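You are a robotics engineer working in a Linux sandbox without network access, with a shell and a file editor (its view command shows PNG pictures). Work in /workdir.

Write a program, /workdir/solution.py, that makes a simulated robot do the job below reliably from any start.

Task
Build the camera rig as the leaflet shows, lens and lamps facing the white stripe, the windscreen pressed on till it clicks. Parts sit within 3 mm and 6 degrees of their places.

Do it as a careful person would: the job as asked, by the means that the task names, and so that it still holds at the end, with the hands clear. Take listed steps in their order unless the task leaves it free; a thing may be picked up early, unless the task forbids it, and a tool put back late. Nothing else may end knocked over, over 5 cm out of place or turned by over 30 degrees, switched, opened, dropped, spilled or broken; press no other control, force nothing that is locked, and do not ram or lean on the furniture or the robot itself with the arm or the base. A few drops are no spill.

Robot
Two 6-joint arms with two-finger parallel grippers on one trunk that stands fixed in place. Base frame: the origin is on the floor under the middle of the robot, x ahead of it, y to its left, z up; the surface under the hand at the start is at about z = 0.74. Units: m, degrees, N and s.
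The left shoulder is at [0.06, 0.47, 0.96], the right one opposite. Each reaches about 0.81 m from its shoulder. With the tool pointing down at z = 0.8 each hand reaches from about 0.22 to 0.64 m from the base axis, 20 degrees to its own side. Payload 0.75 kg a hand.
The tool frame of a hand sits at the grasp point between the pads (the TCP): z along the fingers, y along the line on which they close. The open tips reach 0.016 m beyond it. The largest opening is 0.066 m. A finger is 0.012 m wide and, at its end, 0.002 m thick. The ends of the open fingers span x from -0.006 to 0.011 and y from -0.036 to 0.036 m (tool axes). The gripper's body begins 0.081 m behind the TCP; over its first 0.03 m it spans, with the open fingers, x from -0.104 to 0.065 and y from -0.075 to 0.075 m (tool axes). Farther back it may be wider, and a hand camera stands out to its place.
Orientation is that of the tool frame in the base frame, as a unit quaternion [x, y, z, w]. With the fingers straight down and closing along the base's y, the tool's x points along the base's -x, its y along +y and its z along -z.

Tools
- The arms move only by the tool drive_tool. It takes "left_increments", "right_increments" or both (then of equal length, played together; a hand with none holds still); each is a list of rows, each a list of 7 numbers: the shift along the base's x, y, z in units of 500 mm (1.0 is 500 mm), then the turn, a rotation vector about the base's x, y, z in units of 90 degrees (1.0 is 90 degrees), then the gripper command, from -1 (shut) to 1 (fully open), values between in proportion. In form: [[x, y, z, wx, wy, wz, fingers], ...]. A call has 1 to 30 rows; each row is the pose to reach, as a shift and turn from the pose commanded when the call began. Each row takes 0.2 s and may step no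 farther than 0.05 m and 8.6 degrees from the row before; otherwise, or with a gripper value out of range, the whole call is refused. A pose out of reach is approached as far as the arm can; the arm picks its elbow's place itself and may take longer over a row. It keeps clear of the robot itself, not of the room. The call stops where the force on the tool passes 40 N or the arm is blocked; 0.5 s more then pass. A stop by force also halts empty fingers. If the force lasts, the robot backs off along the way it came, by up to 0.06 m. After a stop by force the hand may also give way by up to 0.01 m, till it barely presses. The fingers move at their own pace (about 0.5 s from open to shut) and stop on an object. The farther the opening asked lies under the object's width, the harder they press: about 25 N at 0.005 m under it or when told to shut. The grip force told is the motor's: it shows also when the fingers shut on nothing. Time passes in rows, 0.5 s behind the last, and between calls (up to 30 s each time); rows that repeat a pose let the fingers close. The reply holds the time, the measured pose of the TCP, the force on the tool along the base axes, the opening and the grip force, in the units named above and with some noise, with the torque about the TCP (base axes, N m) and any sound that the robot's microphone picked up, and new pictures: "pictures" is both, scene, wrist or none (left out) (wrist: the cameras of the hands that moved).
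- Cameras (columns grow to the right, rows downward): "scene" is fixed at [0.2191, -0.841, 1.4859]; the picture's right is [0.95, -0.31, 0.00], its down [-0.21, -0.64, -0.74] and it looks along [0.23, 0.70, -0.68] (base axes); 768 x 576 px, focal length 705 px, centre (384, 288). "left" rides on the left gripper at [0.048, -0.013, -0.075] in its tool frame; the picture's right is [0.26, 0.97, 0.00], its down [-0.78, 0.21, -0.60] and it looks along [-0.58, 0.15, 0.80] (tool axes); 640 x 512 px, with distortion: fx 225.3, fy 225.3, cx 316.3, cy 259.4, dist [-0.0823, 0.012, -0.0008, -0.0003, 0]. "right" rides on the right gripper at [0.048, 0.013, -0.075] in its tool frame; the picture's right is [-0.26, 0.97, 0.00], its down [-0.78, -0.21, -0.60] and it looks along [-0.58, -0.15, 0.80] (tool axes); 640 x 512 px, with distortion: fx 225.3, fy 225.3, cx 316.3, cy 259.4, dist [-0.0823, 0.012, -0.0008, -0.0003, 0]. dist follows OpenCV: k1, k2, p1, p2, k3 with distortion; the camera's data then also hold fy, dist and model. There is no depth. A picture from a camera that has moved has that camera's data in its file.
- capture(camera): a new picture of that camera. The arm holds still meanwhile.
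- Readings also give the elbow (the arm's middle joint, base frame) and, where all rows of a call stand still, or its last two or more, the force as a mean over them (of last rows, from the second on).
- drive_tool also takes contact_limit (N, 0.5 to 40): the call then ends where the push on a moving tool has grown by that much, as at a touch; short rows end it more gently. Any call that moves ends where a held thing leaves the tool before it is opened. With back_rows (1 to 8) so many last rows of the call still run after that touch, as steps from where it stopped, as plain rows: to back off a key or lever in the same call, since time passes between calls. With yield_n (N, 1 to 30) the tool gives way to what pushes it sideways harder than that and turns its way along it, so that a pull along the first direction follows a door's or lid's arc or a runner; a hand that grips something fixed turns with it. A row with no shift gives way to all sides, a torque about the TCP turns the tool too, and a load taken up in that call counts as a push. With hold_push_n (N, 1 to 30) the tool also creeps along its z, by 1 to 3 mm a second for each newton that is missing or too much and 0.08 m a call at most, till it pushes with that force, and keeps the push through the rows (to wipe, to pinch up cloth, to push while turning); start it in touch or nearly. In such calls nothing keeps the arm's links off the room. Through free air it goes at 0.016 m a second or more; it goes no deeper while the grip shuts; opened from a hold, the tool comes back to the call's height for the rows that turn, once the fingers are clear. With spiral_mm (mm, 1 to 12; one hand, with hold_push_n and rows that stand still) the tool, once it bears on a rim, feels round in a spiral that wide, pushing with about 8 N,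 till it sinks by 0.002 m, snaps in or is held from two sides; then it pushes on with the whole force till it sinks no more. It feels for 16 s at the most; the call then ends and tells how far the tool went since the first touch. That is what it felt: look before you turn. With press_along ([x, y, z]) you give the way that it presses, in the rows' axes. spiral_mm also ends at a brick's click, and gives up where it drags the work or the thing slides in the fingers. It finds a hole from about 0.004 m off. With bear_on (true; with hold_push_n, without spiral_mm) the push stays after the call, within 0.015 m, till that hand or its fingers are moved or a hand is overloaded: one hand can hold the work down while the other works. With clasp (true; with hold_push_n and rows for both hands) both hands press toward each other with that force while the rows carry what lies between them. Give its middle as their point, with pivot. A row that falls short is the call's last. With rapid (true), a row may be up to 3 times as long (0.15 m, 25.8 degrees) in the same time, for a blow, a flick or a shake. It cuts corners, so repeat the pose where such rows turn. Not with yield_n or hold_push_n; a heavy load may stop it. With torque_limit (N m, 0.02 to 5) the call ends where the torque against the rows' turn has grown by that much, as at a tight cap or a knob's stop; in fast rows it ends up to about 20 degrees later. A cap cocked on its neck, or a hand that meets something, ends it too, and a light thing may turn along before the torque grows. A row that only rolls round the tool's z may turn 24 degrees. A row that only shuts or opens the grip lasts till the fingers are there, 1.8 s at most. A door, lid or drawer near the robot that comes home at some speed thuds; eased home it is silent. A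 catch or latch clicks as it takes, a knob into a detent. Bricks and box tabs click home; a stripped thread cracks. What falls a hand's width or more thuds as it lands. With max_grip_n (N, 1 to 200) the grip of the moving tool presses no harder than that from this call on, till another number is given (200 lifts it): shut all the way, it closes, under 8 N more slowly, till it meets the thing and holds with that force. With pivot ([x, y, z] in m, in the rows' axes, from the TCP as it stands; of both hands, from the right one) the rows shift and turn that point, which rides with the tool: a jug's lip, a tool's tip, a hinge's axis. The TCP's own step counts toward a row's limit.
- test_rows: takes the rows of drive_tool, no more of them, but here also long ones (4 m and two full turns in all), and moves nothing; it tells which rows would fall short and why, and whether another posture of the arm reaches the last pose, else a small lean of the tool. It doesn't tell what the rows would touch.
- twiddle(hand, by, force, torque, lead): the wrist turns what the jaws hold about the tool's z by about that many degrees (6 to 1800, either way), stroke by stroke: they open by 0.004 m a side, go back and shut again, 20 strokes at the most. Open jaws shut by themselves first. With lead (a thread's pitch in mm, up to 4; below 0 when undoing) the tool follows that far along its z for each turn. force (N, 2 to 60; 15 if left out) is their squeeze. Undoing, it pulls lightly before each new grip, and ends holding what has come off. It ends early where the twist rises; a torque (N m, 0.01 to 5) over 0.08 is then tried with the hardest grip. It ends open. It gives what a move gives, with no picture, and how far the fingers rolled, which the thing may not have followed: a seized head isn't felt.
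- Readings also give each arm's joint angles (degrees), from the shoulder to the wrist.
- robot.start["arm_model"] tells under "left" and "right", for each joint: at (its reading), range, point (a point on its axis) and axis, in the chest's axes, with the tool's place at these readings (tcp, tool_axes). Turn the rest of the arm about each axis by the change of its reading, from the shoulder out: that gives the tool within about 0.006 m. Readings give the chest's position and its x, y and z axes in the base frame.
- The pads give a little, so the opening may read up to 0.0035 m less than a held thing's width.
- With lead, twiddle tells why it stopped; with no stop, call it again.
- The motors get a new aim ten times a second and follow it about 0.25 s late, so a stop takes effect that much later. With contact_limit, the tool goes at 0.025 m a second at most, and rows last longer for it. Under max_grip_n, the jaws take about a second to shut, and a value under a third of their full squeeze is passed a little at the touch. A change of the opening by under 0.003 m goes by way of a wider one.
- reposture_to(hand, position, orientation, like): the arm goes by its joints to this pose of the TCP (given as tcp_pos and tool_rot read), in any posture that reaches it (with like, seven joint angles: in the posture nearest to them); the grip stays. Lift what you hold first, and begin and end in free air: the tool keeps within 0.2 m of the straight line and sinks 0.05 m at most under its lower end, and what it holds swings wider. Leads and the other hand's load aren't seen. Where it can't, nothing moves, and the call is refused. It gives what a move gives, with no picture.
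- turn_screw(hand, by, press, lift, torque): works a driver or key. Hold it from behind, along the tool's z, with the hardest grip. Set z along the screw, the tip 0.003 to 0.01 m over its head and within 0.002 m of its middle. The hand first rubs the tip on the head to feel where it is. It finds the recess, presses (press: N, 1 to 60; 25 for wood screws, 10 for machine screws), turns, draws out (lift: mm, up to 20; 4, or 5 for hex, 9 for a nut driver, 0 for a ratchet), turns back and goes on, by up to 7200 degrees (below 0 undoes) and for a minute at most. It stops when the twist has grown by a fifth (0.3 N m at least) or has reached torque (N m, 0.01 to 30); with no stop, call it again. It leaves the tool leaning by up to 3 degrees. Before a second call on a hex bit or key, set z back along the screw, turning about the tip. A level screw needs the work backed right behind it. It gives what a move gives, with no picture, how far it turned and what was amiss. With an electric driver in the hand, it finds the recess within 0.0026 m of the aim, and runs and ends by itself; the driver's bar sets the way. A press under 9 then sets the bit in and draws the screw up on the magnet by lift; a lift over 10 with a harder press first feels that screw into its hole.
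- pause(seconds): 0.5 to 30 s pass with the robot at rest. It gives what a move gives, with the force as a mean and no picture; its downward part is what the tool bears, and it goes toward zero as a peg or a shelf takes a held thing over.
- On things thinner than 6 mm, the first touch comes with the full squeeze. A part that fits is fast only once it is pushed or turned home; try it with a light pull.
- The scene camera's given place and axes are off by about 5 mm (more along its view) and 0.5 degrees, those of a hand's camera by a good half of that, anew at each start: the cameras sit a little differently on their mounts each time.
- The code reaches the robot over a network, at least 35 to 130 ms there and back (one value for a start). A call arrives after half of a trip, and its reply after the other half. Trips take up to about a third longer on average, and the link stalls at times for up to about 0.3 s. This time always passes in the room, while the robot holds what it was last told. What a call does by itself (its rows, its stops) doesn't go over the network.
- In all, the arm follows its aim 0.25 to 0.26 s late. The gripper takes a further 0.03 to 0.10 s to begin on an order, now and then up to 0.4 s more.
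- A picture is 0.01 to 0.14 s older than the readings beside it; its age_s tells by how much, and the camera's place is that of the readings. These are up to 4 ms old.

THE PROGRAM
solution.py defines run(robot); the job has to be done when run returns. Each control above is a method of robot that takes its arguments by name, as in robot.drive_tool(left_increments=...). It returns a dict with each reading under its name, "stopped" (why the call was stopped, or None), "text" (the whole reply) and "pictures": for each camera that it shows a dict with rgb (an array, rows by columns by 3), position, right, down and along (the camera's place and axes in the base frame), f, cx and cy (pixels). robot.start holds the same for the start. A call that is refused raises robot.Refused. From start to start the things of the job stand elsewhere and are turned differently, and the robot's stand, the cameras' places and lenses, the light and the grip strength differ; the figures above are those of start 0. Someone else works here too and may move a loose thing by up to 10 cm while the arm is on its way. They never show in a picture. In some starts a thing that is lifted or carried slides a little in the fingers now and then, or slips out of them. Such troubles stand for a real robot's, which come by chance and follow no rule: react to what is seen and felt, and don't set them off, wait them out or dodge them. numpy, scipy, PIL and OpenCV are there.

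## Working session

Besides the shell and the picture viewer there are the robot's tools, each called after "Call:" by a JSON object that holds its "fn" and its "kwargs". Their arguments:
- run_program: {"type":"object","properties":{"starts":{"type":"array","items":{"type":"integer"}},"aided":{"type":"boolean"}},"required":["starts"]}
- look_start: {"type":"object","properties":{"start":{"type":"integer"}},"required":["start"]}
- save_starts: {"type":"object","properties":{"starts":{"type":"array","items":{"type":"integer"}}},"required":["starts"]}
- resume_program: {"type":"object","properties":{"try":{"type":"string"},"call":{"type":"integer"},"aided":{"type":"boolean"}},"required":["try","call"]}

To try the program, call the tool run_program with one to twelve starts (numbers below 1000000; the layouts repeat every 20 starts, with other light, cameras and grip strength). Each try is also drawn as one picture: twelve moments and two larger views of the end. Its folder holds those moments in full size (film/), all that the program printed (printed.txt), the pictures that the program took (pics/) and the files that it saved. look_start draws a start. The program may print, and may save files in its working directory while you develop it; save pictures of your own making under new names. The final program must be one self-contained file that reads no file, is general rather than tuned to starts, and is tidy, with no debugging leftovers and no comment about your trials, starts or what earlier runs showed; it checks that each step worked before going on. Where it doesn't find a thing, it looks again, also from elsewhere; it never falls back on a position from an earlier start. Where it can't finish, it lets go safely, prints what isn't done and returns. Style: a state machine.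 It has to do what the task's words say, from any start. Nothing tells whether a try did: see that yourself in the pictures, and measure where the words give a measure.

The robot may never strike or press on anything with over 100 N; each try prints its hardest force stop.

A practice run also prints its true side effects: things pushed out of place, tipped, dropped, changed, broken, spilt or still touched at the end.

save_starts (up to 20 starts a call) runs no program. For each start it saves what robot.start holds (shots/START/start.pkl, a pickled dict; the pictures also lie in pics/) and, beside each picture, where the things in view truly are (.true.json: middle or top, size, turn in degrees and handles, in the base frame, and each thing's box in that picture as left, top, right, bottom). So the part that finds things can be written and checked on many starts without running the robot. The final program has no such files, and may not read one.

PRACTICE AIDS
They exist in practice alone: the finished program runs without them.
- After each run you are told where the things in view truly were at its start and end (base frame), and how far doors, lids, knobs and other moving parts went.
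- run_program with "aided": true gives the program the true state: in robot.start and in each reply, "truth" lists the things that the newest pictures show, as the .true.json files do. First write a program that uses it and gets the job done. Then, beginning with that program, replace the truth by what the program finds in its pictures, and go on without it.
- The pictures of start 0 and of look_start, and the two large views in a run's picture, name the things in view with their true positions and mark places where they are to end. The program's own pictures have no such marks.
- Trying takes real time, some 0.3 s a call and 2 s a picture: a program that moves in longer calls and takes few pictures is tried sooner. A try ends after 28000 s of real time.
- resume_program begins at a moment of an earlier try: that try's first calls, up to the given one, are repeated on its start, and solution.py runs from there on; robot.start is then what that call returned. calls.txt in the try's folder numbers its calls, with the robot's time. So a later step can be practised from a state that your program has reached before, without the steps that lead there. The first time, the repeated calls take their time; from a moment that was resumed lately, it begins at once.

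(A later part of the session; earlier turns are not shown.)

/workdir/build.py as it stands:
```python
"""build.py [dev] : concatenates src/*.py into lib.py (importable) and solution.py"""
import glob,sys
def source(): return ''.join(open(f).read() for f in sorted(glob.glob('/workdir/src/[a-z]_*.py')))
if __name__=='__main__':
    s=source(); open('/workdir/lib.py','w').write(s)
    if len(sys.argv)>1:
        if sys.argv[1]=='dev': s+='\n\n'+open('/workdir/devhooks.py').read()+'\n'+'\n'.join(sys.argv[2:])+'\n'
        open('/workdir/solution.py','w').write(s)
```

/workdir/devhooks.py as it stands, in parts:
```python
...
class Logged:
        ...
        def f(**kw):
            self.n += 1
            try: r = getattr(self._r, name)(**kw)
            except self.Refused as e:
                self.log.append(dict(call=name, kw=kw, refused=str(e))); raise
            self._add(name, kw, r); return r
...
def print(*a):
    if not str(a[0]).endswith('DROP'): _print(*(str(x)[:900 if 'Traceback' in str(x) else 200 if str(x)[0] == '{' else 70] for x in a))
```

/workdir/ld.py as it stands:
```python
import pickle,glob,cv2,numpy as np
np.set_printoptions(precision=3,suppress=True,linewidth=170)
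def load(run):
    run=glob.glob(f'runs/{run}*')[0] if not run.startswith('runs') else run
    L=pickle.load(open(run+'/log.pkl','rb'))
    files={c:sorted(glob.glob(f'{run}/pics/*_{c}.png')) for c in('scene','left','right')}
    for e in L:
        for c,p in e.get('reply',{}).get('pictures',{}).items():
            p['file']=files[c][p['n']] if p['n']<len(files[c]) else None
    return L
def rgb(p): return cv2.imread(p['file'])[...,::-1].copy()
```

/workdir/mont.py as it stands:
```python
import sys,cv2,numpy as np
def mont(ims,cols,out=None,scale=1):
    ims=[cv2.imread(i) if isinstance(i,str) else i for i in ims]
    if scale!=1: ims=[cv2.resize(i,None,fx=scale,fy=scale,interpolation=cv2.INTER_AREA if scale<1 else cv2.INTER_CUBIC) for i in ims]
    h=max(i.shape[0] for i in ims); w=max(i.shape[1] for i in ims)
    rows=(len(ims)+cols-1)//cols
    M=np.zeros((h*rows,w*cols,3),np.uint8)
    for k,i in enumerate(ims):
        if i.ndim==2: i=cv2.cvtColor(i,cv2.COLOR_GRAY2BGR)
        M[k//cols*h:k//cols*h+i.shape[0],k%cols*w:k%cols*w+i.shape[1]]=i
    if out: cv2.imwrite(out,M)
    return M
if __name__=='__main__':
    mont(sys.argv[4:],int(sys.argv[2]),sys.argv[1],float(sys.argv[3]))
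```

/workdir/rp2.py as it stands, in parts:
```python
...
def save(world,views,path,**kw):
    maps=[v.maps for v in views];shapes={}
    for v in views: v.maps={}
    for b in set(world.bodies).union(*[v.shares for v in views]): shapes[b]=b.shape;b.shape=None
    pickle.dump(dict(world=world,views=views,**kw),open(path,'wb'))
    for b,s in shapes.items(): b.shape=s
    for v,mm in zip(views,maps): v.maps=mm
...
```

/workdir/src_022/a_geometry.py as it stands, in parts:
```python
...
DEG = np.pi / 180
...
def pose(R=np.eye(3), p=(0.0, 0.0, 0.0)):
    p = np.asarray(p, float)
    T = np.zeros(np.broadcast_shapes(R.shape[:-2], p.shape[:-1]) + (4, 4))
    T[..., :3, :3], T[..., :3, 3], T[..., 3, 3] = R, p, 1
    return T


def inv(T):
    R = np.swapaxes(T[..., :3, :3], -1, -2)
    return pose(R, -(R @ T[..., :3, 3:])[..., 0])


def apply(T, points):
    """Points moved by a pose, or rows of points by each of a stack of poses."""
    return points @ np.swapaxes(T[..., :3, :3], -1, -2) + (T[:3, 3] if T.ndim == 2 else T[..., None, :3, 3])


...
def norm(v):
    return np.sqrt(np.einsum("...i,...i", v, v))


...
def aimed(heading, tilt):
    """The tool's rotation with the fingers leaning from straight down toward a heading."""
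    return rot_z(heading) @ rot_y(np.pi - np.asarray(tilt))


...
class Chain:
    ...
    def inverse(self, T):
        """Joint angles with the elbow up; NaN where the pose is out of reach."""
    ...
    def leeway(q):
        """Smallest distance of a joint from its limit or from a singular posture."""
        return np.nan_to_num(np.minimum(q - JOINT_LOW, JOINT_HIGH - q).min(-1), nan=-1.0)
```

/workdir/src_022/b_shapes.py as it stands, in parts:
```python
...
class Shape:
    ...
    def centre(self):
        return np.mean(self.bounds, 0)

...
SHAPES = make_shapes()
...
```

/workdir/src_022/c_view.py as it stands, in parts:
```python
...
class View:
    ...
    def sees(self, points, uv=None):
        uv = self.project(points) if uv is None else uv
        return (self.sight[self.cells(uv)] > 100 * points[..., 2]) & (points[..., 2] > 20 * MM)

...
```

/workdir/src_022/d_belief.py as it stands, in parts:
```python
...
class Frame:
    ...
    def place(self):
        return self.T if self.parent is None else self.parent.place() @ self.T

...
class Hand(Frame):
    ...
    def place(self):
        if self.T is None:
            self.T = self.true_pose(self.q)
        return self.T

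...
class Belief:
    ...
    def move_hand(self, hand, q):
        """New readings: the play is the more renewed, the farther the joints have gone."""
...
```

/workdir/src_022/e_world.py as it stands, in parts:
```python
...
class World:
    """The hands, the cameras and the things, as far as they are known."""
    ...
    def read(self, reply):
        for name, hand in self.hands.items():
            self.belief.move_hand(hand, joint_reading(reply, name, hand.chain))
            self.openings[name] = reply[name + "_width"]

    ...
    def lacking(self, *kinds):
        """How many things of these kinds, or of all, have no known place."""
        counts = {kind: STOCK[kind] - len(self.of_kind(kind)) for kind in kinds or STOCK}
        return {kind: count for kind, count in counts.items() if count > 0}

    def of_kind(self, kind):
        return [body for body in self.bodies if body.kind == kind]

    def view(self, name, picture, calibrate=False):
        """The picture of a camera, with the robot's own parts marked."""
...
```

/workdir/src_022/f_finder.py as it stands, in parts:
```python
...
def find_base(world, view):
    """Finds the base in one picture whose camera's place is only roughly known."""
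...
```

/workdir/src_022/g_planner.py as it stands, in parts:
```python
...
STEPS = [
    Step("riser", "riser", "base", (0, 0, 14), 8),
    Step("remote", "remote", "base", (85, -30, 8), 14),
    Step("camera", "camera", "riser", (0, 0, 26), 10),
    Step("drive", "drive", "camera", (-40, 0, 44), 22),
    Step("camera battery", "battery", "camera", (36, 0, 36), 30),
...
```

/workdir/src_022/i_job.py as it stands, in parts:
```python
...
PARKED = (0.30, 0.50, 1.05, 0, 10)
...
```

```bash
cd /workdir && cat src/b_shapes.py | sed -n 150,314p; ls runs/005_start14/pics | grep png | tr '\n' ' '; ls v | head -40
```

```text
        """Whether the sight lines to the points run through the thing."""
        rays, through = points - eye, np.zeros(len(points))
        for planes, sign in self.solids:
            slope = rays @ planes[:, :3].T
            slope[np.abs(slope) < 1e-12] = 1e-12
            t = -(planes[:, :3] @ eye + planes[:, 3]) / slope
            enter, leave = np.where(slope < 0, t, 0).max(1), np.where(slope > 0, t, 1).min(1)
            through += sign * (leave.clip(None, 1) - enter.clip(0)).clip(0)
        return through * norm(rays) > depth

    def rests(self):
        """The ways it can lie on a flat surface, with its middle over the origin; upright comes first."""
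        sides = [rot_z(k * np.pi / 2) for k in range(4 // (self.symmetry or 4))]
        turns = [np.eye(3), *(rot_x(np.pi / 2) @ side for side in sides), rot_x(np.pi)]
        corners = box_corners(np.array(self.bounds) * [[1, 1, 0], [1, 1, 1]])
        return [pose(R, -np.r_[(R @ self.boxes[0].mean(0))[:2], (corners @ R[2]).min()]) for R in turns]

    def template(self, heading, height):
        """A fixed number of edge samples and colour spots, as seen from a direction (in steps of 15 degrees)."""
        if (heading, height) not in self.templates:
            direction = rot_z(heading * 15 * DEG) @ rot_y(-height * 15 * DEG) @ [1, 0, 0]
            distance = 0.3 + 2 * self.radius
            eye = self.centre + distance * direction
            points, along, weights = self.edge_samples(eye, self.radius / distance / 10)
            some = evenly(np.sqrt(weights), 60)
            shown = ~self.hides(eye, self.spots, 1.2 * MM) + 1e-9
            spots = evenly(shown / np.sqrt(np.bincount(self.tones, shown)[self.tones]), 24)
            self.templates[heading, height] = np.r_[points[some], self.spots[spots]], along[some], self.tones[spots]
        return self.templates[heading, height]

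    def edge_samples(self, eye, spacing):
        """Visible points on the edges, an angle `spacing` apart, with the edges' directions and weights."""
        edges, trust = self.edges_from(eye)
        along = edges[:, 1] - edges[:, 0]
        counts = np.ceil(norm(along) / norm(edges.mean(1) - eye) / spacing).astype(int).clip(1, 70) * (trust > 0)
        which = np.repeat(np.arange(len(edges)), counts)
        t = (np.arange(len(which)) - np.repeat(np.cumsum(counts) - counts, counts) + 0.5) / counts[which]
        points, along = edges[which, 0] + along[which] * t[:, None], unit(along)[which]
        keep = ~self.hides(eye, points) & (norm(np.cross(along, unit(points - eye))) > 0.2)
        return points[keep], along[keep], (trust / (1 + counts / 6))[which[keep]]


# Colours against the table's, as ranges of three logarithms: brightness, red over blue, green over both.
TONE_RANGES = {
    "dark": ((-9, -0.7), (-0.22, 0.15), (-0.08, 0.08)), "grey": ((-1.3, -0.2), (-0.2, -0.025), (-0.05, 0.05)),
    "white": ((-0.45, 9), (-0.2, 0.12), (-0.06, 0.06)), "pale": ((-0.8, 9), (-0.15, 0.55), (-0.06, 0.1)),
    "red": ((-9, 0), (0.15, 9), (-9, -0.11)), "blue": ((-9, 0), (-9, -0.22), (-0.3, 0.02)),
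    "green": ((-9, 0), (-0.6, 0.2), (0.18, 9)), "amber": ((-9, 0.3), (0.75, 9), (0.06, 9)),
    "orange": ((-9, 0), (0.75, 9), (-0.05, 9)), "wood": ((-1.3, 0.1), (0.25, 0.75), (0, 0.13)),
    "glass": ((-1.25, 0), (0.08, 0.55), (0, 0.2))}
TONES = tuple(TONE_RANGES)
BRIGHT_TONES = [TONES.index(tone) for tone in ("red", "blue", "green", "amber", "orange")]


def rack(side):
    shape = Shape().box(170, 130, 0, 18, "wood")
    shape.pocket(19, 19, 6, 18, 50 * side, 40, 0).pocket(70, 5, 6, 18, -40 * side, 40, 0)
    if side > 0:
        shape.outline(ring(11, 18, 60, -30.5))
        return shape.pocket(35, 17.5, 6, 18, 5, -30.5, 0).pocket(35, 17.5, 6, 18, -55, -30.5, 0)
    shape.pocket(24, 12, 6, 18, -58.5, -30.5, 0)
    return shape.pocket(30, 17, 6, 18, 0, -30.5, 0).pocket(35, 17, 6, 18, 58, -30.5, 0)


def on_leaflet(points):
    """A flat outline laid on the leaning leaflet."""
    return points @ rot_x(60.3 * DEG).T - [0, 96, 0]


def make_shapes():
    base = Shape().box(340, 119.5, 0, 22, "dark", 0.7).decal(rect(331, 10.3, 22.1, 0, -52), "white")
    base.pocket(51, 39, 14, 22).pocket(28.8, 14.8, 8, 22, 85, -30)
    base.pocket(16.5, 16.5, 6, 22, -135).pocket(16.5, 16.5, 6, 22, 135)

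    camera = Shape().box(118, 41.6, 0, 66, "dark", 0.4)
    camera.tube(upright(ring(24.5, -20.8, 0, 35)), upright(ring(24.5, -50.9, 0, 35)), "dark", (0, 2.6))
    camera.boxes[1:] = [np.array([[-a, -51, 35 - b], [a, -21, 35 + b]]) * MM
                        for a, b in ((27, 12), (24, 19.5), (19.5, 24), (12, 27))]
    camera.pocket(33.8, 15.8, 36, 66, 36).pocket(18.8, 18.8, 56, 66, -3).pocket(22.8, 10.8, 44, 66, -40)

    lamp = Shape().box(80, 36, 18, 74, "dark", 1.0).box(31, 30.6, 0, 18.7, "dark")
    lamp.pocket(33.8, 15.8, 44, 74, 0, 5).pocket(68.8, 3.8, 26, 74, 0, -11.5)
    window = upright(rect(59, 35, -18.05, 0, 49.7))
    lamp.outline(window).patch(window, "glass", 1.0)

    holder = Shape(4).box(28, 28, 13, 34, "grey", 0.2).box(18, 18, 0, 14, "grey", 1.4)
    holder.outline(ring(10.4, 33)).solid(np.r_[ring(10.4, 17), ring(11.4, 34)], -1).patch(rect(18, 18, 34), None, 2.0)

    remote = Shape(2).box(28, 14, 0, 56, "white", 3.2)
    for y in (-7.3, 7.3):
        remote.outline(upright(ring(6.8, y, 0, 42, 12))).patch(upright(rect(14, 14, y, 0, 42)), None, 2.0)
        remote.patch(upright(rect(9, 9, y, 0, 42)), "red")

    battery = Shape(2).box(33, 15, 0, 48, "blue", 1.7).decal(rect(24.3, 8.2, 47.8), "white", 0.45)
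    battery.lettering = np.array(list(itertools.product(np.linspace(-11, 11, 12), (-6.72, 6.72), (36, 38.5, 41)))) * MM

    sheet, drawing = on_leaflet(rect(420, 300, 0, 0, 154.5)), on_leaflet(rect(143, 50, 0, 118.5, 48))
    leaflet = Shape().outline(sheet).outline(drawing).solid(on_leaflet(np.r_[rect(410, 290, 0, 0, 154.5),
                                                                             rect(410, 290, -2, 0, 154.5)]))
    leaflet.boxes = [np.array([[-210, z * 0.57 - 96, z], [210, 96, z + 22]]) * MM for z in range(0, 265, 22)]
    plan = Shape().outline(drawing).patch(drawing, "dark").patch(on_leaflet(rect(143, 8, 0, 118.5, 16)), "white")
    plan.patch(on_leaflet(rect(143, 8, 0, 118.5, 80)), "white").boxes.append(drawing[::2] * MM)

    return {
        "leaflet": leaflet, "plan": plan, "base": base, "left rack": rack(1), "right rack": rack(-1),
        "camera": camera, "lamp": lamp, "holder": holder, "remote": remote, "battery": battery,
        "riser": Shape(2).box(50, 38, 0, 26.3, "red", 1.2).patch(rect(30, 18, 26), None, 2.0)
                         .box(29.6, 17.7, 26, 36, "pale"),
        "drive": Shape(2).box(22, 10, 0, 44, "orange", 1.5),
        "microphone": Shape(0).tube(ring(10, 0), ring(10, 44.8), "pale")
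                              .tube(ring(10, 44.8), ring(10, 64), "dark", (0, 4.2)),
        "windscreen": Shape(0).tube(ring(18, 0), ring(18, 33), "green").tube(ring(18, 33), ring(11, 40), "green"),
        "pole": Shape(4).box(16.1, 16.1, 0, 85, "pale", 1.6),
        "filter": Shape(2).box(68, 3, 0, 54, "amber").box(30, 6, 54, 70, "amber", 1.0),
    }


SHAPES = make_shapes()

# What stands in the racks: kind and the place of its foot.
RACK_STOCK = {"left rack": (("pole", (50, 40, 6)), ("filter", (-40, 40, 6))),
              "right rack": (("pole", (-50, 40, 6)), ("filter", (40, 40, 6)), ("drive", (-58.5, -30.5, 6)))}
STOCK = {"base": 1, "left rack": 1, "right rack": 1, "leaflet": 1, "camera": 1, "lamp": 2, "riser": 1, "windscreen": 1,
         "battery": 3, "holder": 1, "microphone": 1, "remote": 1, "pole": 2, "filter": 2, "drive": 1}

# A finger in the tool's axes with its pad at y = 0: two convex hulls, and its sharp edges.
FINGER_HULLS = (
    np.array([[-1, -0.3, 17], [12, -0.3, 17], [-1, 2.5, 17], [12, 2.5, 17],
              [-22, 5, -40], [23, 3, -42], [-22, 12, -40], [-13, 24, -42], [19, 24, -42]]) * MM,
    np.array([[-22, 5, -40], [23, 3, -42], [28, 4, -48], [30, 5, -57], [22, 6, -75], [-22, 6, -62], [-19, 6, -75],
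              [23, 24, -42], [28, 25, -48], [30, 26, -57], [20, 33, -75], [-15, 33, -75]]) * MM)
PAD = np.array([4, 0, 5]) * MM      # middle of what the pads touch
FINGER = Shape().solid(FINGER_HULLS[0] / MM).solid(FINGER_HULLS[1] / MM)
FINGER_EDGES = np.array([[[10.9, 0.55, 16.4], [1.45, 0.28, 15.75]], [[-1.13, 0.14, 15.55], [-20.7, 5.52, -38.8]],
                         [[9.29, 1.24, 13.9], [16.2, 15.7, -20.0]]])


def sphere_grid(xs, ys, zs, radius):
    return [(x, y, z, radius) for x in xs for y in ys for z in zs]


# Spheres (x, y, z, radius) that fill a finger, and the rest of the hand.
FINGER_SPHERES = np.array(
    sphere_grid((2, 6, 10), (1.2,), (15,), 1.2) + sphere_grid((0, 5, 10), (2.7,), (9,), 2.5)
    + sphere_grid((-2, 4, 10), (5,), (1,), 3.7) + sphere_grid((-5, 3, 10), (7.5,), (-9,), 5)
    + sphere_grid((-8, 1, 10), (10.5,), (-22,), 7.5) + sphere_grid((-11, 1, 13), (15,), (-39,), 10)
    + sphere_grid((-8, 16), (19,), (-60,), 14)) * MM
HAND_SPHERES = np.array(
    sphere_grid((-20, 20), (-55, -28, 0, 28, 55), (-100,), 21) + sphere_grid((-85, -55), (-15, 15), (-102, -132), 21)
    + sphere_grid((48,), (-12, 12), (-92,), 19) + sphere_grid((0,), (-35, 35), (-130,), 38)
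    + sphere_grid((0,), (0,), (-165, -205), 42)) * MM
PLATFORM = np.array([[-0.25, -0.61, 0.78], [0.18, 0.61, 0.835]])        # the plate that the arms stand on
BOTH_FINGERS = np.array([[1, 1, 1], [1, -1, 1]])


def on_fingers(points, opening):
    """Points of the finger model on both fingers, in the tool's axes."""
    return np.stack([(points + [0, opening / 2, 0]) * side for side in BOTH_FINGERS])


def hand_spheres(openings):
    """Centres and radii of the spheres of a whole hand, for one opening or several; the body has a margin."""
    spheres = np.r_[FINGER_SPHERES, FINGER_SPHERES * [1, -1, 1, 1], HAND_SPHERES + [0, 0, 0, 4 * MM]]
    side = np.repeat([1, -1, 0], [len(FINGER_SPHERES), len(FINGER_SPHERES), len(HAND_SPHERES)])
    return spheres[:, :3] + np.multiply.outer(openings, np.outer(side, [0, 0.5, 0])), spheres[:, 3]
000_left.png 000_right.png 000_scene.png 005_scene.png 010_left.png 013_left.png 019_left.png 023_left.png 027_left.png 031_left.png 038_left.png 042_left.png 046_left.png 050_left.png 057_left.png 061_left.png 065_left.png 069_left.png 075_left.png 079_left.png 083_left.png 087_left.png 090_left.png 094_left.png 100_left.png 104_left.png 107_left.png 111_left.png 114_left.png 118_left.png 124_left.png 128_left.png a.png
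b.png
```

```bash
cd /workdir && python - <<'E'
from PIL import Image
import glob
fs=sorted(glob.glob('runs/005_start14/pics/*left.png'))
ims=[Image.open(f).resize((256,205)) for f in fs[:12]]
W=Image.new('RGB',(256*4,205*3))
for i,im in enumerate(ims): W.paste(im,((i%4)*256,(i//4)*205))
W.save('v/a.png'); print(fs[:12])
E
```

```text
['runs/005_start14/pics/000_left.png', 'runs/005_start14/pics/010_left.png', 'runs/005_start14/pics/013_left.png', 'runs/005_start14/pics/019_left.png', 'runs/005_start14/pics/023_left.png', 'runs/005_start14/pics/027_left.png', 'runs/005_start14/pics/031_left.png', 'runs/005_start14/pics/038_left.png', 'runs/005_start14/pics/042_left.png', 'runs/005_start14/pics/046_left.png', 'runs/005_start14/pics/050_left.png', 'runs/005_start14/pics/057_left.png']
```

View /workdir/v/a.png

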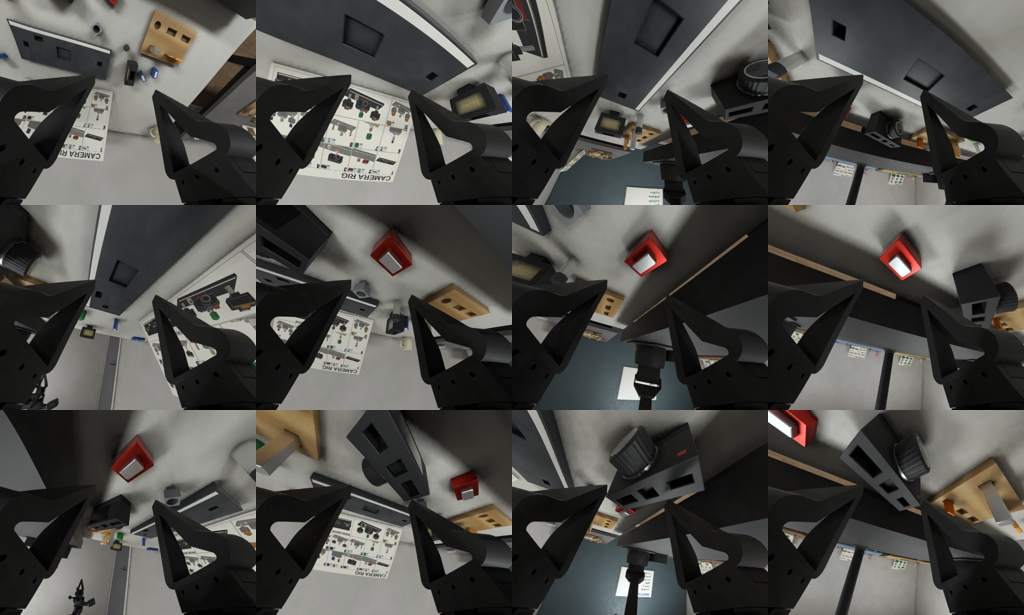

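```bash
cd /workdir && ls runs | head -12 | tr '\n' ' '; ls pics | head; for d in runs/00[1-4]*; do echo $d $(ls $d/pics | grep png | wc -l); done
```

```text
002_start1 003_start0 004_start14 005_start14 006_start14 007_start14 007_start27 008_start14 009_start20 009_start21 009_start23 009_start25 runs/002_start1 3
runs/003_start0 15
runs/004_start14 28
```

```bash
cd /workdir && python - <<'E'
from PIL import Image
import glob
fs=sorted(glob.glob('runs/003_start0/pics/*.png'))
ims=[Image.open(f).resize((256,205)) for f in fs[:16]]
W=Image.new('RGB',(256*4,205*4))
for i,im in enumerate(ims): W.paste(im,((i%4)*256,(i//4)*205))
W.save('v/a.png'); print([f.split('/')[-1] for f in fs])
E
```

```text
['000_left.png', '000_right.png', '000_scene.png', '001_left.png', '002_right.png', '003_right.png', '005_right.png', '006_right.png', '007_right.png', '009_right.png', '010_right.png', '011_right.png', '013_right.png', '014_right.png', '015_right.png']
```

View /workdir/v/a.png

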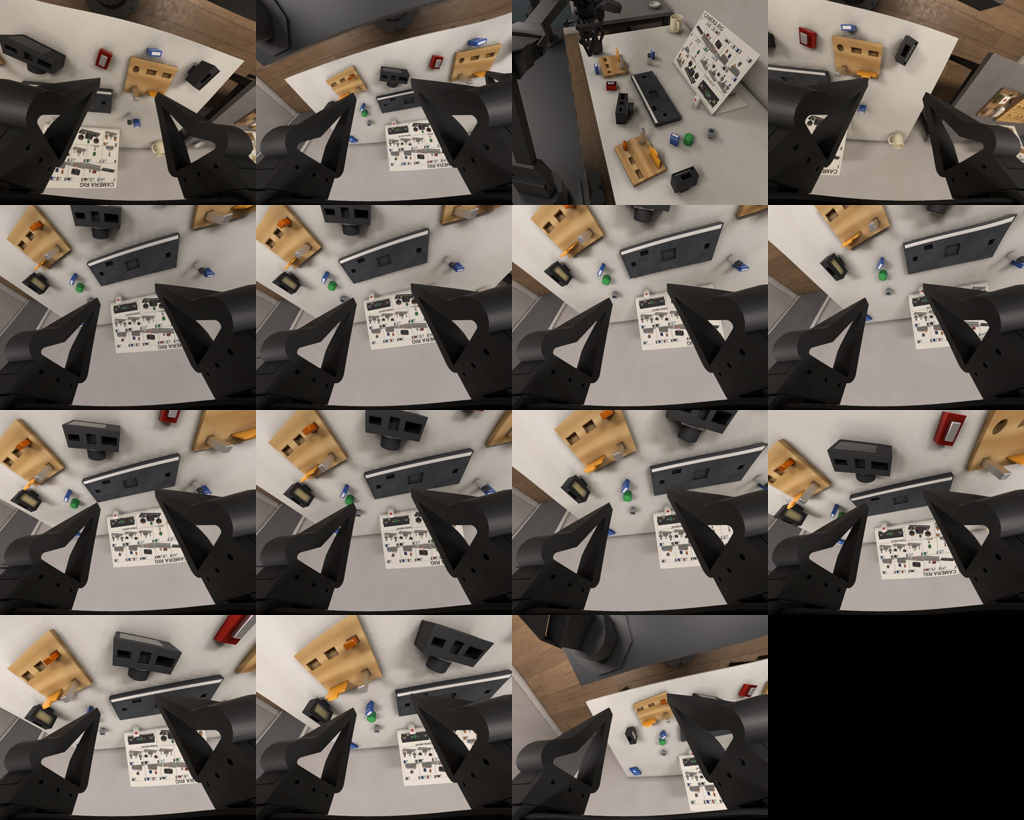

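```bash
cd /workdir && python - <<'E'
from PIL import Image
import glob, numpy as np, json
best=[]
for f in glob.glob('runs/00[4-8]*/pics/*_left.png')+glob.glob('runs/00[4-8]*/pics/*_right.png'):
    try: j=json.load(open(f[:-4]+'.json'))
    except Exception as e: continue
    p=np.array(j['position']); a=np.array(j['along'])
    c=np.array([0.75,0.0,0.87]); d=c-p
    best.append((np.linalg.norm(d)+0.3*np.arccos(a@d/np.linalg.norm(d)),f,p.round(2),a.round(2)))
best.sort(key=lambda t:t[0])
for b in best[:6]: print(b)
W=Image.new('RGB',(1280,1024))
for i,b in enumerate(best[:4]): W.paste(Image.open(b[1]).rotate(180),((i%2)*640,(i//2)*512))
W.save('v/a.png')
E
```

```text
(np.float64(0.26519430447049597), 'runs/004_start14/pics/014_right.png', array([ 0.53, -0.07,  0.88]), array([ 0.97,  0.21, -0.09]))
(np.float64(0.26783612370890436), 'runs/004_start14/pics/030_left.png', array([0.53, 0.07, 0.87]), array([ 0.98, -0.21, -0.08]))
(np.float64(0.29089288172870054), 'runs/004_start14/pics/026_left.png', array([0.53, 0.07, 0.92]), array([ 0.98, -0.21, -0.08]))
(np.float64(0.2963754700513148), 'runs/004_start14/pics/010_right.png', array([ 0.53, -0.07,  0.93]), array([ 0.97,  0.21, -0.09]))
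(np.float64(0.36560850272074336), 'runs/004_start14/pics/013_right.png', array([ 0.56, -0.14,  0.88]), array([ 0.97,  0.21, -0.09]))
(np.float64(0.3672259806904906), 'runs/004_start14/pics/029_left.png', array([0.56, 0.14, 0.88]), array([ 0.98, -0.21, -0.08]))
```

View /workdir/v/a.png

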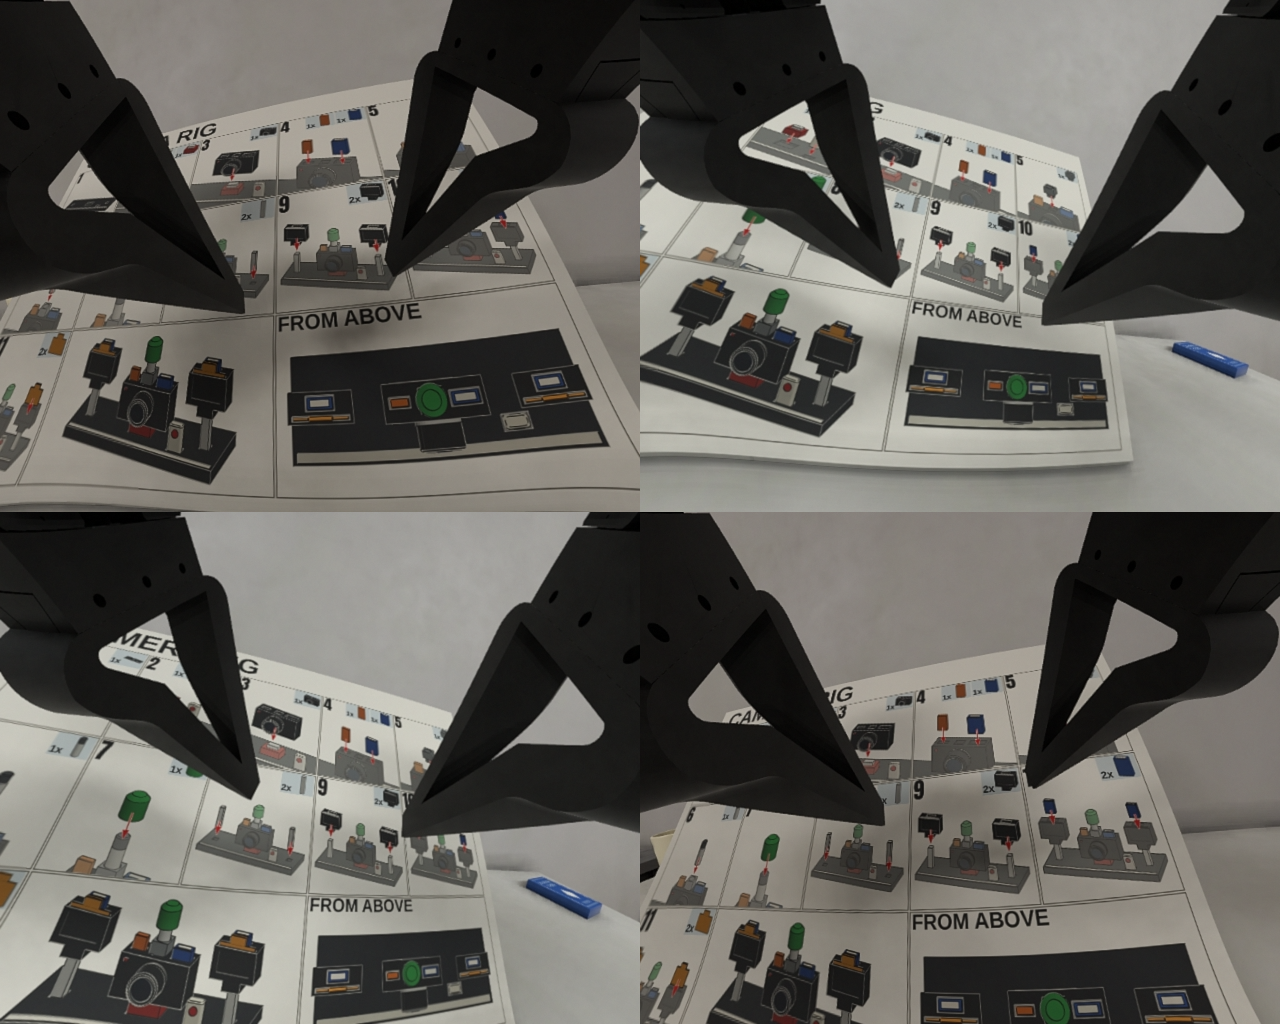

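```bash
cd /workdir && cat tv.py | head -50; cat rp.py; sed -n 1,80p src/c_view.py
```

```text
# test helpers on logged runs
import os,time,json,pickle,glob
os.system('python /workdir/build.py')
from lib import *
import lib
from ld import load,rgb
from mont import mont
NAMES={'rig base':'base','camera riser':'riser','video camera':'camera','blue battery':'battery','memory drive':'drive','microphone holder':'holder','pencil microphone':'microphone','shutter remote':'remote','lamp pole':'pole','panel lamp':'lamp','amber filter':'filter','green windscreen':'windscreen'}
def replies(run):
    L=load(run);out=[]
    for e in L:
        r=e.get('reply')
        if r is None: continue
        for c,p in r['pictures'].items(): p['rgb']=rgb(p) if p['file'] else None
        out.append(r)
    return out
def tpose(t):
    k=NAMES[t['name']];R=rot_z(t['yaw']*DEG);p=np.array([*t['centre'][:2],t['foot_top_z'][0]])
    if k=='camera': p+=R@[0,.015,0]
    return k,pose(R,p)
def truths(R):
    T={}
    for r in R:
        for t in r.get('truth',[]):
            if t['name'] in NAMES and not any(n==t['name'] and norm(np.subtract(c,t['centre']))<.01 for n,c in T): T[(t['name'],tuple(t['centre']))]=t
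    B=[tpose(t) for t in T.values() if t['tilt']<5]
    for k,P in list(B):
        if k=='pole':
            n='left rack' if P[1,3]>0.02 else 'right rack';B.append((n,P@pose(p=-np.array(RACK_STOCK[n][0][1])*MM)))
    return B
def draw(W,v,box=None,z=2,mask=True,bodies=None):
    im=(255*(v.rgb[...,::-1]/220.).clip(0,1)**.6).astype(np.uint8)
    if mask: im[v.sight<30]=im[v.sight<30]*[1,.9,.8]+[0,0,25]
    im=cv2.resize(im,None,fx=z,fy=z,interpolation=cv2.INTER_CUBIC)
    for b in bodies or W.bodies:
        o=W.outline(v,b.shape,b.place(),[b])
        if o is None: continue
        for u in (v.project(o.points)+.5)*z-.5: cv2.circle(im,(int(round(u[0])),int(round(u[1]))),1 if z>2 else 0,(0,0,255) if z>2 else (0,255,0),-1)
    return im if box is None else im[box[1]*z:box[3]*z,box[0]*z:box[2]*z]
U=np.repeat([1e3,1/DEG],3)
def snap(run,pic):
    d=pickle.load(open(f'/tmp/snap/{run}/{pic}.pkl','rb'))
    for b in list(d['world'].bodies)+list(d['view'].shares): b.shape=SHAPES[b.kind]
    v=d['view']
    v.sight=d['world'].view(d['name'],dict(rgb=v.rgb,f=v.f,cx=v.centre[0],cy=v.centre[1],dist=v.dist)).sight
    return d
def crop(W,v,b,size=200,z=2,**kw):
    c=v.project(apply(inv(v.camera.place()),b.middle()[None]))[0].round().astype(int);c=c.clip(size//2,np.array(v.size)-size//2)
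    return draw(W,v,(c[0]-size//2,c[1]-size//2,c[0]+size//2,c[1]+size//2),z,**kw)
"""rp.py RUN [pics like r18 l3 ...] : replays the run with ITS program (runs/RUN/prog.py), pickles (world, view) at each picture to /tmp/snap/RUN/<pic>.pkl"""
import sys,os,glob,pickle,importlib.util,copy,numpy as np
from ld import load,rgb
class End(BaseException): pass
class Replay:
    class Refused(Exception): pass
    def __init__(s,run,last=10**6): s.L=load(run);s.i=0;s.last=last;s.start=s.get()
    def get(s):
        if s.i>=len(s.L) or s.i>s.last: raise End
        e=s.L[s.i];s.i+=1
        if 'refused' in e: raise s.Refused(e['refused'])
        r=dict(e['reply']);r['pictures']={c:dict(p,rgb=rgb(p)) for c,p in r['pictures'].items()};return r
    def __getattr__(s,name): return lambda **kw: s.get()
def module(path):
    spec=importlib.util.spec_from_file_location('lib',path);m=importlib.util.module_from_spec(spec);sys.modules['lib']=m;spec.loader.exec_module(m);return m
def dump(job,v,path):
    maps,im=v.maps,v.image;v.maps={};shapes={}
    for b in set(job.world.bodies)|set(v.shares): shapes[b]=b.shape;b.shape=None
    pickle.dump(dict(world=job.world,view=v,part=job.part,step=job.step,way=job.way,built=job.built,name=job.name),open(path,'wb'))
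    for b,s in shapes.items(): b.shape=s
    v.maps=maps
if __name__=='__main__':
    run=glob.glob(f'runs/{sys.argv[1]}*')[0];m=module(run+'/prog.py');out='/tmp/snap/'+sys.argv[1];os.makedirs(out,exist_ok=True)
    R=Replay(run,*map(int,sys.argv[2:]))
    m.ON_SEE=lambda job,v,robot: dump(job,v,'%s/%s%d.pkl'%(out,job.name[0],robot.count[job.name]))
    os.chdir(out)
    for e in R.L:
        for p in e.get('reply',{}).get('pictures',{}).values(): p['file']='/workdir/'+p['file'] if p['file'] else None
    try: m.run(R)
    except End: pass


# ---------------------------------------------------------------- pictures

BINS = 12           # directions of edges that are told apart
PIXEL_SIGMA = 0.45
GOOD_FIT = 0.45     # share of a thing's edges that must be met in a picture
SURE_FIT = 0.62     # the share that is asked for where a thing may lie in any way
NO_FIT = 0.3        # under this share, a thing in plain sight isn't where it was


def bin_of(normal):
    return np.round(np.arctan2(normal[..., 1], normal[..., 0]) / np.pi * BINS).astype(int) % BINS


def across(tangent):
    return unit(tangent)[..., ::-1] * [-1, 1]


def table_grid(x0, x1, y0, y1, step):
    x, y = np.meshgrid(np.arange(x0, x1, step), np.arange(y0, y1, step), indexing="ij")
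    return np.stack([x, y, np.full_like(x, TABLE_Z)], -1)


def grid_around(point, reach, step):
    return table_grid(point[0] - reach, point[0] + reach, point[1] - reach, point[1] + reach, step)


class View:
    """One picture. Points are given in the camera's axes."""

    def __init__(self, picture, camera):
        self.camera, self.rgb = camera, np.ascontiguousarray(picture["rgb"], np.uint8)
        self.f, self.centre = float(picture["f"]), (float(picture["cx"]), float(picture["cy"]))
        self.dist = [float(k) for k in picture.get("dist", np.zeros(5))]
        self.size = self.rgb.shape[1::-1]
        self.sight = np.pad(np.full(np.subtract(self.size[::-1], 6), 255, np.uint8), 3)     # how far, in cm
        self.explained, self.maps = np.zeros_like(self.sight), {}
        self.shares = {}        # for each thing, the share of its edges that this picture has met

    @property
    @functools.lru_cache(2)
    def image(self):
        """The picture with its grain made alike in light and dark parts."""
        return cv2.GaussianBlur(cv2.LUT(self.rgb, np.sqrt(np.arange(256, dtype=np.float32) + 4) * 16), (0, 0), 0.6)

    def confirms(self, body):
        return self.shares.get(body, 0) >= GOOD_FIT

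    def project(self, points):
        depth = np.maximum(points[..., 2], 1 * MM)
        x, y = points[..., 0] / depth, points[..., 1] / depth
        k1, k2, p1, p2 = self.dist[:4]
        r = x * x + y * y
        g = 1 + k1 * r + k2 * r * r + 2 * (p1 * y + p2 * x)
        return np.stack([(x * g + p2 * r) * self.f + self.centre[0], (y * g + p1 * r) * self.f + self.centre[1]], -1)

    def slopes(self, points):
        """The points' pixels, and how these move with the points."""
        uv = self.project(points[..., None, :] + np.r_[np.zeros((1, 3)), np.eye(3) * 1e-6])
        return uv[..., 0, :], np.swapaxes(uv[..., 1:, :] - uv[..., :1, :], -1, -2) / 1e-6

    def cells(self, uv):
        """Rows and columns of pixels, kept within the picture."""
        return tuple((uv[..., i] + 0.5).clip(0, self.size[i] - 1).astype(np.int32) for i in (1, 0))

    def sees(self, points, uv=None):
        uv = self.project(points) if uv is None else uv
        return (self.sight[self.cells(uv)] > 100 * points[..., 2]) & (points[..., 2] > 20 * MM)

    def hull(self, points, border):
        """The pixels within the convex hull of points."""
        mask = np.zeros_like(self.sight)
        t = np.linspace(0, 0.5, 4)[:, None, None, None]
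        points = (points[:, None] * t + points * (1 - t)).reshape(-1, 3)
        points = points[points[:, 2] > np.maximum(4 * MM, 0.3 * norm(points[:, :2]))]
        if len(points):
            hull = cv2.convexHull(self.project(points).clip(-4000, 4000).round().astype(np.int32))
            cv2.fillConvexPoly(mask, hull, 1)
            cv2.polylines(mask, [hull], True, 1, 2 * border + 1)
```

```bash
cd /workdir && export OMP_NUM_THREADS=1 OPENBLAS_NUM_THREADS=1 && cat > y1.py <<'E'
from tv import *
import itertools
runs=sorted(glob.glob('runs/022_*'))+sorted(glob.glob('runs/021_*'))[:8]
cands=[PARKED,(0.30,0.20,1.08,0,0),(0.27,0.20,1.10,0,0),(0.30,0.18,1.10,0,10),(0.33,0.20,1.08,0,15),(0.30,0.20,1.08,-10,15),(0.36,0.2,1.08,0,25),(0.30,0.16,1.10,0,10)]
res=np.zeros((len(runs),len(cands),3))
for i,run in enumerate(runs):
    L=load(run); r=L[0]['reply']
    for c,p in r['pictures'].items(): p['rgb']=rgb(p)
    txt=open(run+'/printed.txt').read()
    W=World(r)
    v=W.view('left',r['pictures']['left'],True); find_base(W,v)
    if W.lacking('base'): v=W.view('right',r['pictures']['right'],True); find_base(W,v)
    if W.lacking('base'): print(run,'nobase'); res[i]=np.nan; continue
    places={'base':W.of_kind('base')[0].place()}
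    for s in STEPS: places[s.name]=places[s.host]@s.seat
    pts=np.array([apply(places[s.name],SHAPES[s.kind].centre[None])[0] for s in STEPS])
    print(run[-3:],np.round(r['pictures']['scene']['position'],2),np.round(r['left_tcp_pos'],2),np.round(r['right_tcp_pos'],2))
    for k,post in enumerate(cands):
        for n,h in W.hands.items():
            ch=h.chain; x,y,z,hd,t=post
            h.q=ch.inverse(pose(aimed(-ch.sign*hd*DEG,t*DEG),(x,-ch.sign*y,z)))
            W.belief.move_hand(h,h.q)
            if i==0 and n=='left': print(post,np.round(h.q/DEG),round(float(ch.leeway(h.q))/DEG))
        for j,n in enumerate(('scene','left','right')):
            v=W.view(n,r['pictures'][n]); res[i,k,j]=v.sees(apply(inv(v.camera.place()),pts)).mean()
for k,post in enumerate(cands): print(post,np.nanmean(res[:,k],0).round(2),np.nanmin(res[:,k],0).round(2))
E
python y1.py
```

```text
212 [-0.08  1.    2.2 ] [0.4  0.23 1.03] [ 0.39 -0.15  0.98]
(0.3, 0.5, 1.05, 0, 10) [ -8. -29. 120.   1.  79.  -8.] 39
(0.3, 0.2, 1.08, 0, 0) [48.  0. 86. -0. 94. 48.] 24
(0.27, 0.2, 1.1, 0, 0) [52. -3. 86. -0. 97. 52.] 21
(0.3, 0.18, 1.1, 0, 10) [55. -0. 83. -8. 91. 54.] 27
(0.33, 0.2, 1.08, 0, 15) [ 51.  -2.  90. -12.  83.  52.] 35
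(0.3, 0.2, 1.08, -10, 15) [ 54.  -7.  95. -11.  81.  45.] 37
(0.36, 0.2, 1.08, 0, 25) [ 51.  -3.  93. -20.  74.  54.] 44
(0.3, 0.16, 1.1, 0, 10) [56.  3. 79. -8. 92. 56.] 26
213 [-0.21 -0.8   2.3 ] [0.32 0.15 1.04] [ 0.32 -0.14  1.02]
214 [0.08 0.48 1.69] [0.37 0.25 1.  ] [ 0.28 -0.08  1.04]
215 [-0.07  0.95  2.24] [0.37 0.31 1.08] [ 0.35 -0.06  1.01]
216 [-0.01  0.3   1.64] [0.4  0.13 0.96] [ 0.4  -0.21  0.99]
217 [ 0.13 -0.8   1.41] [0.35 0.04 0.98] [ 0.39 -0.24  0.99]
218 [-0.46 -1.5   2.29] [0.41 0.25 1.02] [ 0.33 -0.13  1.  ]
219 [-0.08  0.62  1.9 ] [0.43 0.24 0.98] [ 0.34 -0.1   1.01]
runs/022_start222 nobase
223 [-0.07  0.65  2.03] [0.39 0.13 0.96] [ 0.41 -0.18  0.96]
224 [0.06 0.77 1.37] [0.27 0.09 1.06] [ 0.36 -0.21  1.04]
231 [0.22 0.71 1.36] [0.33 0.14 1.03] [ 0.31 -0.17  1.08]
runs/021_start200 nobase
201 [ 0.22 -0.78  1.49] [0.31 0.17 1.05] [ 0.28 -0.04  0.96]
runs/021_start202 nobase
203 [ 0.02 -0.75  1.56] [0.33 0.12 1.01] [ 0.27 -0.09  1.08]
204 [-0.45 -0.9   2.11] [0.34 0.11 1.02] [ 0.31 -0.16  1.06]
205 [ 0.25 -0.7   1.54] [0.36 0.35 0.99] [ 0.29 -0.01  1.04]
206 [-0.38 -0.79  2.15] [0.36 0.22 1.05] [ 0.28 -0.08  1.08]
207 [0.28 0.77 1.43] [0.31 0.16 1.05] [ 0.28 -0.07  0.96]
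(0.3, 0.5, 1.05, 0, 10) [0.63 0.19 0.29] [0.   0.06 0.06]
(0.3, 0.2, 1.08, 0, 0) [0.53 0.36 0.3 ] [0.06 0.   0.06]
(0.27, 0.2, 1.1, 0, 0) [0.56 0.29 0.27] [0.   0.   0.06]
(0.3, 0.18, 1.1, 0, 10) [0.56 0.67 0.64] [0.   0.25 0.38]
(0.33, 0.2, 1.08, 0, 15) [0.54 0.85 0.88] [0.06 0.44 0.62]
(0.3, 0.2, 1.08, -10, 15) [0.55 0.59 0.53] [0.   0.31 0.25]
(0.36, 0.2, 1.08, 0, 25) [0.52 0.91 0.96] [0.06 0.69 0.75]
(0.3, 0.16, 1.1, 0, 10) [0.61 0.67 0.64] [0.   0.38 0.31]
```

```bash
cd /workdir && for d in runs/01[4579]_* runs/02*; do [ -f $d/trace.txt ] && awk -v r=$(basename $d) '/ == /{cur=$0} /SETBACK.*(left the tool|slipped out)/{print r, substr(cur,1,75), "|", substr($0,1,60)}' $d/trace.txt; done; echo; for d in runs/01[4579]_* runs/02*; do [ -f $d/trace.txt ] && awk -v r=$(basename $d) '/ == /{cur=$0} /SETBACK.*(has slid)/{print r, substr(cur,1,70), "|", substr($0,1,30)}' $d/trace.txt; done; ls -d runs/01[4579]_* runs/02* | wc -l
```

```text
015_start44 201 384 == right lamp lamp right cost 3.7 seats lean 30>30 w 36 | 208 401 SETBACK carry stopped in row 10 (right hand): the he
017_start104 197 556 == left lamp lamp left cost 5.0 seats lean 50>50 w 36 | 204 584 SETBACK carry stopped in row 8 (left hand): the held
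019_start145 177 397 == windscreen windscreen right cost 5.3 seats lean 25>70 w 36 | 213 471 SETBACK press_home stopped in row 3 (right hand): th
019_start145 218 484 == windscreen windscreen left cost 6.2 seats lean 42>50 w 36 | 233 518 SETBACK press_home stopped in row 4 (left hand): the
019_start145 361 896 == camera battery battery left cost 2.9 seats lean 31>60 w 15 | 369 924 SETBACK carry stopped in row 15 (left hand): the hel
020_start146 185 416 == left lamp lamp left cost 0.5 seats lean 0>0 w 36 | 191 433 SETBACK grasp stopped in row 7 (left hand): the held
020_start146 299 670 == right filter filter right cost 1.2 seats lean 8>10 w 30 | 306 687 SETBACK carry stopped in row 9 (right hand): the hel
020_start161 448 1218 == right pole pole left cost 11.4 stop lean 22>30 w 16 | 457 1245 SETBACK grasp the part has slipped out
020_start179 58 150 == camera camera right cost 2.8 seats lean 30>30 w 42 | 63 163 SETBACK grasp stopped in row 7 (right hand): the held
020_start179 111 263 == camera battery battery right cost 2.1 seats lean 30>30 w 33 | 117 281 SETBACK grasp stopped in row 7 (right hand): the hel
021_start202 197 484 == left lamp lamp left cost 0.6 seats lean 20>20 w 36 | 204 502 SETBACK grasp the part has slipped out
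022_start213 226 531 == left lamp lamp left cost 4.2 stop lean 0>0 w 36 | 232 558 SETBACK carry stopped in row 8 (left hand): the held

019_start145 140 304 == windscreen windscreen right cost 1.1 seats lean 30>27 w 36 | 162 342 SETBACK carry the part
019_start145 177 397 == windscreen windscreen right cost 5.3 seats lean 25>70 w 36 | 200 446 SETBACK carry the part
019_start145 274 655 == camera battery battery left cost 1.0 seats lean 10>10 w 15 | 292 690 SETBACK carry the part
019_start145 274 655 == camera battery battery left cost 1.0 seats lean 10>10 w 15 | 295 698 SETBACK carry the part
019_start148 311 610 == left filter filter left cost 1.0 seats lean 12>10 w 30 | 318 629 SETBACK carry the part
019_start151 6 17 == riser riser right cost 1.5 seats lean 10>10 w 38 | 14 66 SETBACK insert the part 
019_start155 169 344 == right pole pole right cost 0.2 seats lean 10>10 w 16 | 204 395 SETBACK insert the par
020_start145 230 547 == right lamp lamp left cost 0.2 seats lean 10>10 w 36 | 238 575 SETBACK carry the part
020_start161 293 642 == right battery battery left cost 1.8 seats lean 20>20 w 33 | 301 666 SETBACK carry the part
020_start161 331 733 == right filter filter left cost 3.0 seats lean 18>20 w 30 | 341 760 SETBACK insert the par
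020_start161 331 733 == right filter filter left cost 3.0 seats lean 18>20 w 30 | 344 765 SETBACK carry the part
020_start161 371 822 == right filter filter left cost 7.2 seats lean 22>20 w 30 | 380 847 SETBACK carry the part
020_start163 174 408 == right pole pole right cost 0.1 seats lean 10>10 w 16 | 202 455 SETBACK insert the par
020_start163 174 408 == right pole pole right cost 0.1 seats lean 10>10 w 16 | 214 474 SETBACK insert the par
020_start178 291 660 == left filter filter left cost 0.9 seats lean 12>10 w 30 | 299 684 SETBACK carry the part
021_start206 182 416 == left lamp lamp left cost 0.5 seats lean 0>0 w 36 | 189 440 SETBACK carry the part
021_start206 248 558 == right battery battery right cost 1.4 seats lean 20>20 w 33 | 255 579 SETBACK carry the part
022_start214 317 733 == right filter filter right cost 1.0 seats lean 8>10 w 30 | 325 758 SETBACK insert the par
022_start215 287 650 == right filter filter right cost 1.3 seats lean 18>20 w 30 | 295 671 SETBACK carry the part
022_start217 179 469 == left lamp lamp left cost 0.1 seats lean 10>10 w 36 | 190 509 SETBACK insert the par
66
```

```bash
cd /workdir && export OMP_NUM_THREADS=1 OPENBLAS_NUM_THREADS=1 && cat mv.py; for d in runs/01[4579]_* runs/02*; do [ -f $d/trace.txt ] && awk -v r=$(basename $d) '/ == /{cur=$0} /approach -> SEARCH|SETBACK approach/{print r, substr(cur,1,45), "|", substr($0,1,70)}' $d/trace.txt; done
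```

```text
import sys,pickle,numpy as np,glob
for d in sorted(sum((glob.glob('runs/%s*'%a) for a in sys.argv[1:]),[])):
    try: log=pickle.load(open(d+'/log.pkl','rb'))
    except Exception as e: continue
    seen={}; out=[]; prev=0
    for i,e in enumerate(log):
        r=e.get('reply')
        if not r or not r.get('truth'): continue
        for t in r['truth']:
            n=t['name']; p=np.array(t['centre']); old=seen.setdefault(n,[])
            if i and old and min(np.linalg.norm(p-o) for o in old)>0.012 and t['foot_top_z'][0]<0.7425:
                dist=min(np.linalg.norm(np.array(r[h+'_tcp_pos'])-p) for h in('left','right'))
                out.append('  %s call %d->%d t %.0f %s tilt %s tcp dist %.2f'%(n,prev,i,r['clock'],p,t['tilt'],dist))
            old.append(p)
        prev=i
    print('##',d,*out[:6],sep='\n' if out else ' ')
014_start47 66 174 == camera camera left cost 1.5 seats l | 68 182 approach -> SEARCH
015_start58 88 205 == camera battery battery right cost 1 | 89 209 approach -> SEARCH
015_start58 90 213 == camera battery battery right cost 7 | 91 224 SETBACK approach the part lies the other way round
015_start58 296 581 == right battery battery right cost 1 | 299 593 SETBACK approach the part lies the other way round
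019_start143 205 399 == right lamp lamp right cost 0.3 sea | 207 406 SETBACK approach the part lies the other way round
019_start145 174 381 == windscreen windscreen right cost 6 | 176 395 SETBACK approach the part lies the other way round
019_start145 270 636 == drive drive right cost 13.5 stop l | 272 645 approach -> SEARCH
019_start145 340 818 == camera battery battery left cost 1 | 343 828 approach -> SEARCH
019_start145 360 885 == camera battery battery left cost 2 | 361 896 SETBACK approach the part lies the other way round
019_start145 409 1041 == windscreen windscreen left cost 1 | 412 1057 approach -> SEARCH
019_start145 413 1061 == windscreen windscreen left cost 8 | 416 1076 approach -> SEARCH
019_start145 418 1082 == windscreen windscreen left cost 5 | 420 1092 SETBACK approach the part lies the other way round
019_start153 6 17 == riser riser left cost 1.9 seats lean  | 8 53 approach -> SEARCH
020_start145 143 326 == windscreen windscreen right cost 0 | 145 333 approach -> SEARCH
020_start161 444 1190 == right pole lamp right cost 13.4 s | 447 1212 approach -> SEARCH
020_start161 478 1328 == right pole pole left cost 2.8 sea | 481 1337 SETBACK approach stopped in row 2 (left hand): the force on t
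020_start161 482 1338 == right pole pole left cost 2.8 sea | 485 1343 SETBACK approach stopped in row 3 (left hand): the force on t
020_start161 486 1345 == right pole pole left cost 2.8 sea | 489 1350 SETBACK approach stopped in row 2 (left hand): the force on t
020_start161 490 1352 == right pole pole left cost 2.8 sea | 493 1358 approach -> SEARCH
020_start161 509 1402 == right lamp lamp left cost 22.1 st | 510 1408 SETBACK approach the part lies the other way round
020_start163 6 16 == riser riser right cost 1.2 seats lean | 8 53 approach -> SEARCH
020_start179 67 174 == camera camera left cost 12.5 stop l | 68 182 SETBACK approach the part lies the other way round
021_start202 139 354 == windscreen windscreen right cost 0 | 141 364 approach -> SEARCH
021_start203 199 421 == left lamp lamp right cost 4.4 stop | 200 426 SETBACK approach the part lies the other way round
021_start204 35 133 == remote remote right cost 0.7 seats  | 36 141 approach -> SEARCH
021_start207 76 217 == camera camera left cost 1.3 seats l | 78 225 approach -> SEARCH
021_start207 80 234 == camera camera left cost 11.8 stop l | 82 250 SETBACK approach the part lies the other way round
022_start212 52 130 == camera camera left cost 3.2 seats l | 54 139 approach -> SEARCH
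022_start212 57 156 == camera camera right cost 11.7 stop  | 58 162 SETBACK approach the part lies the other way round
```

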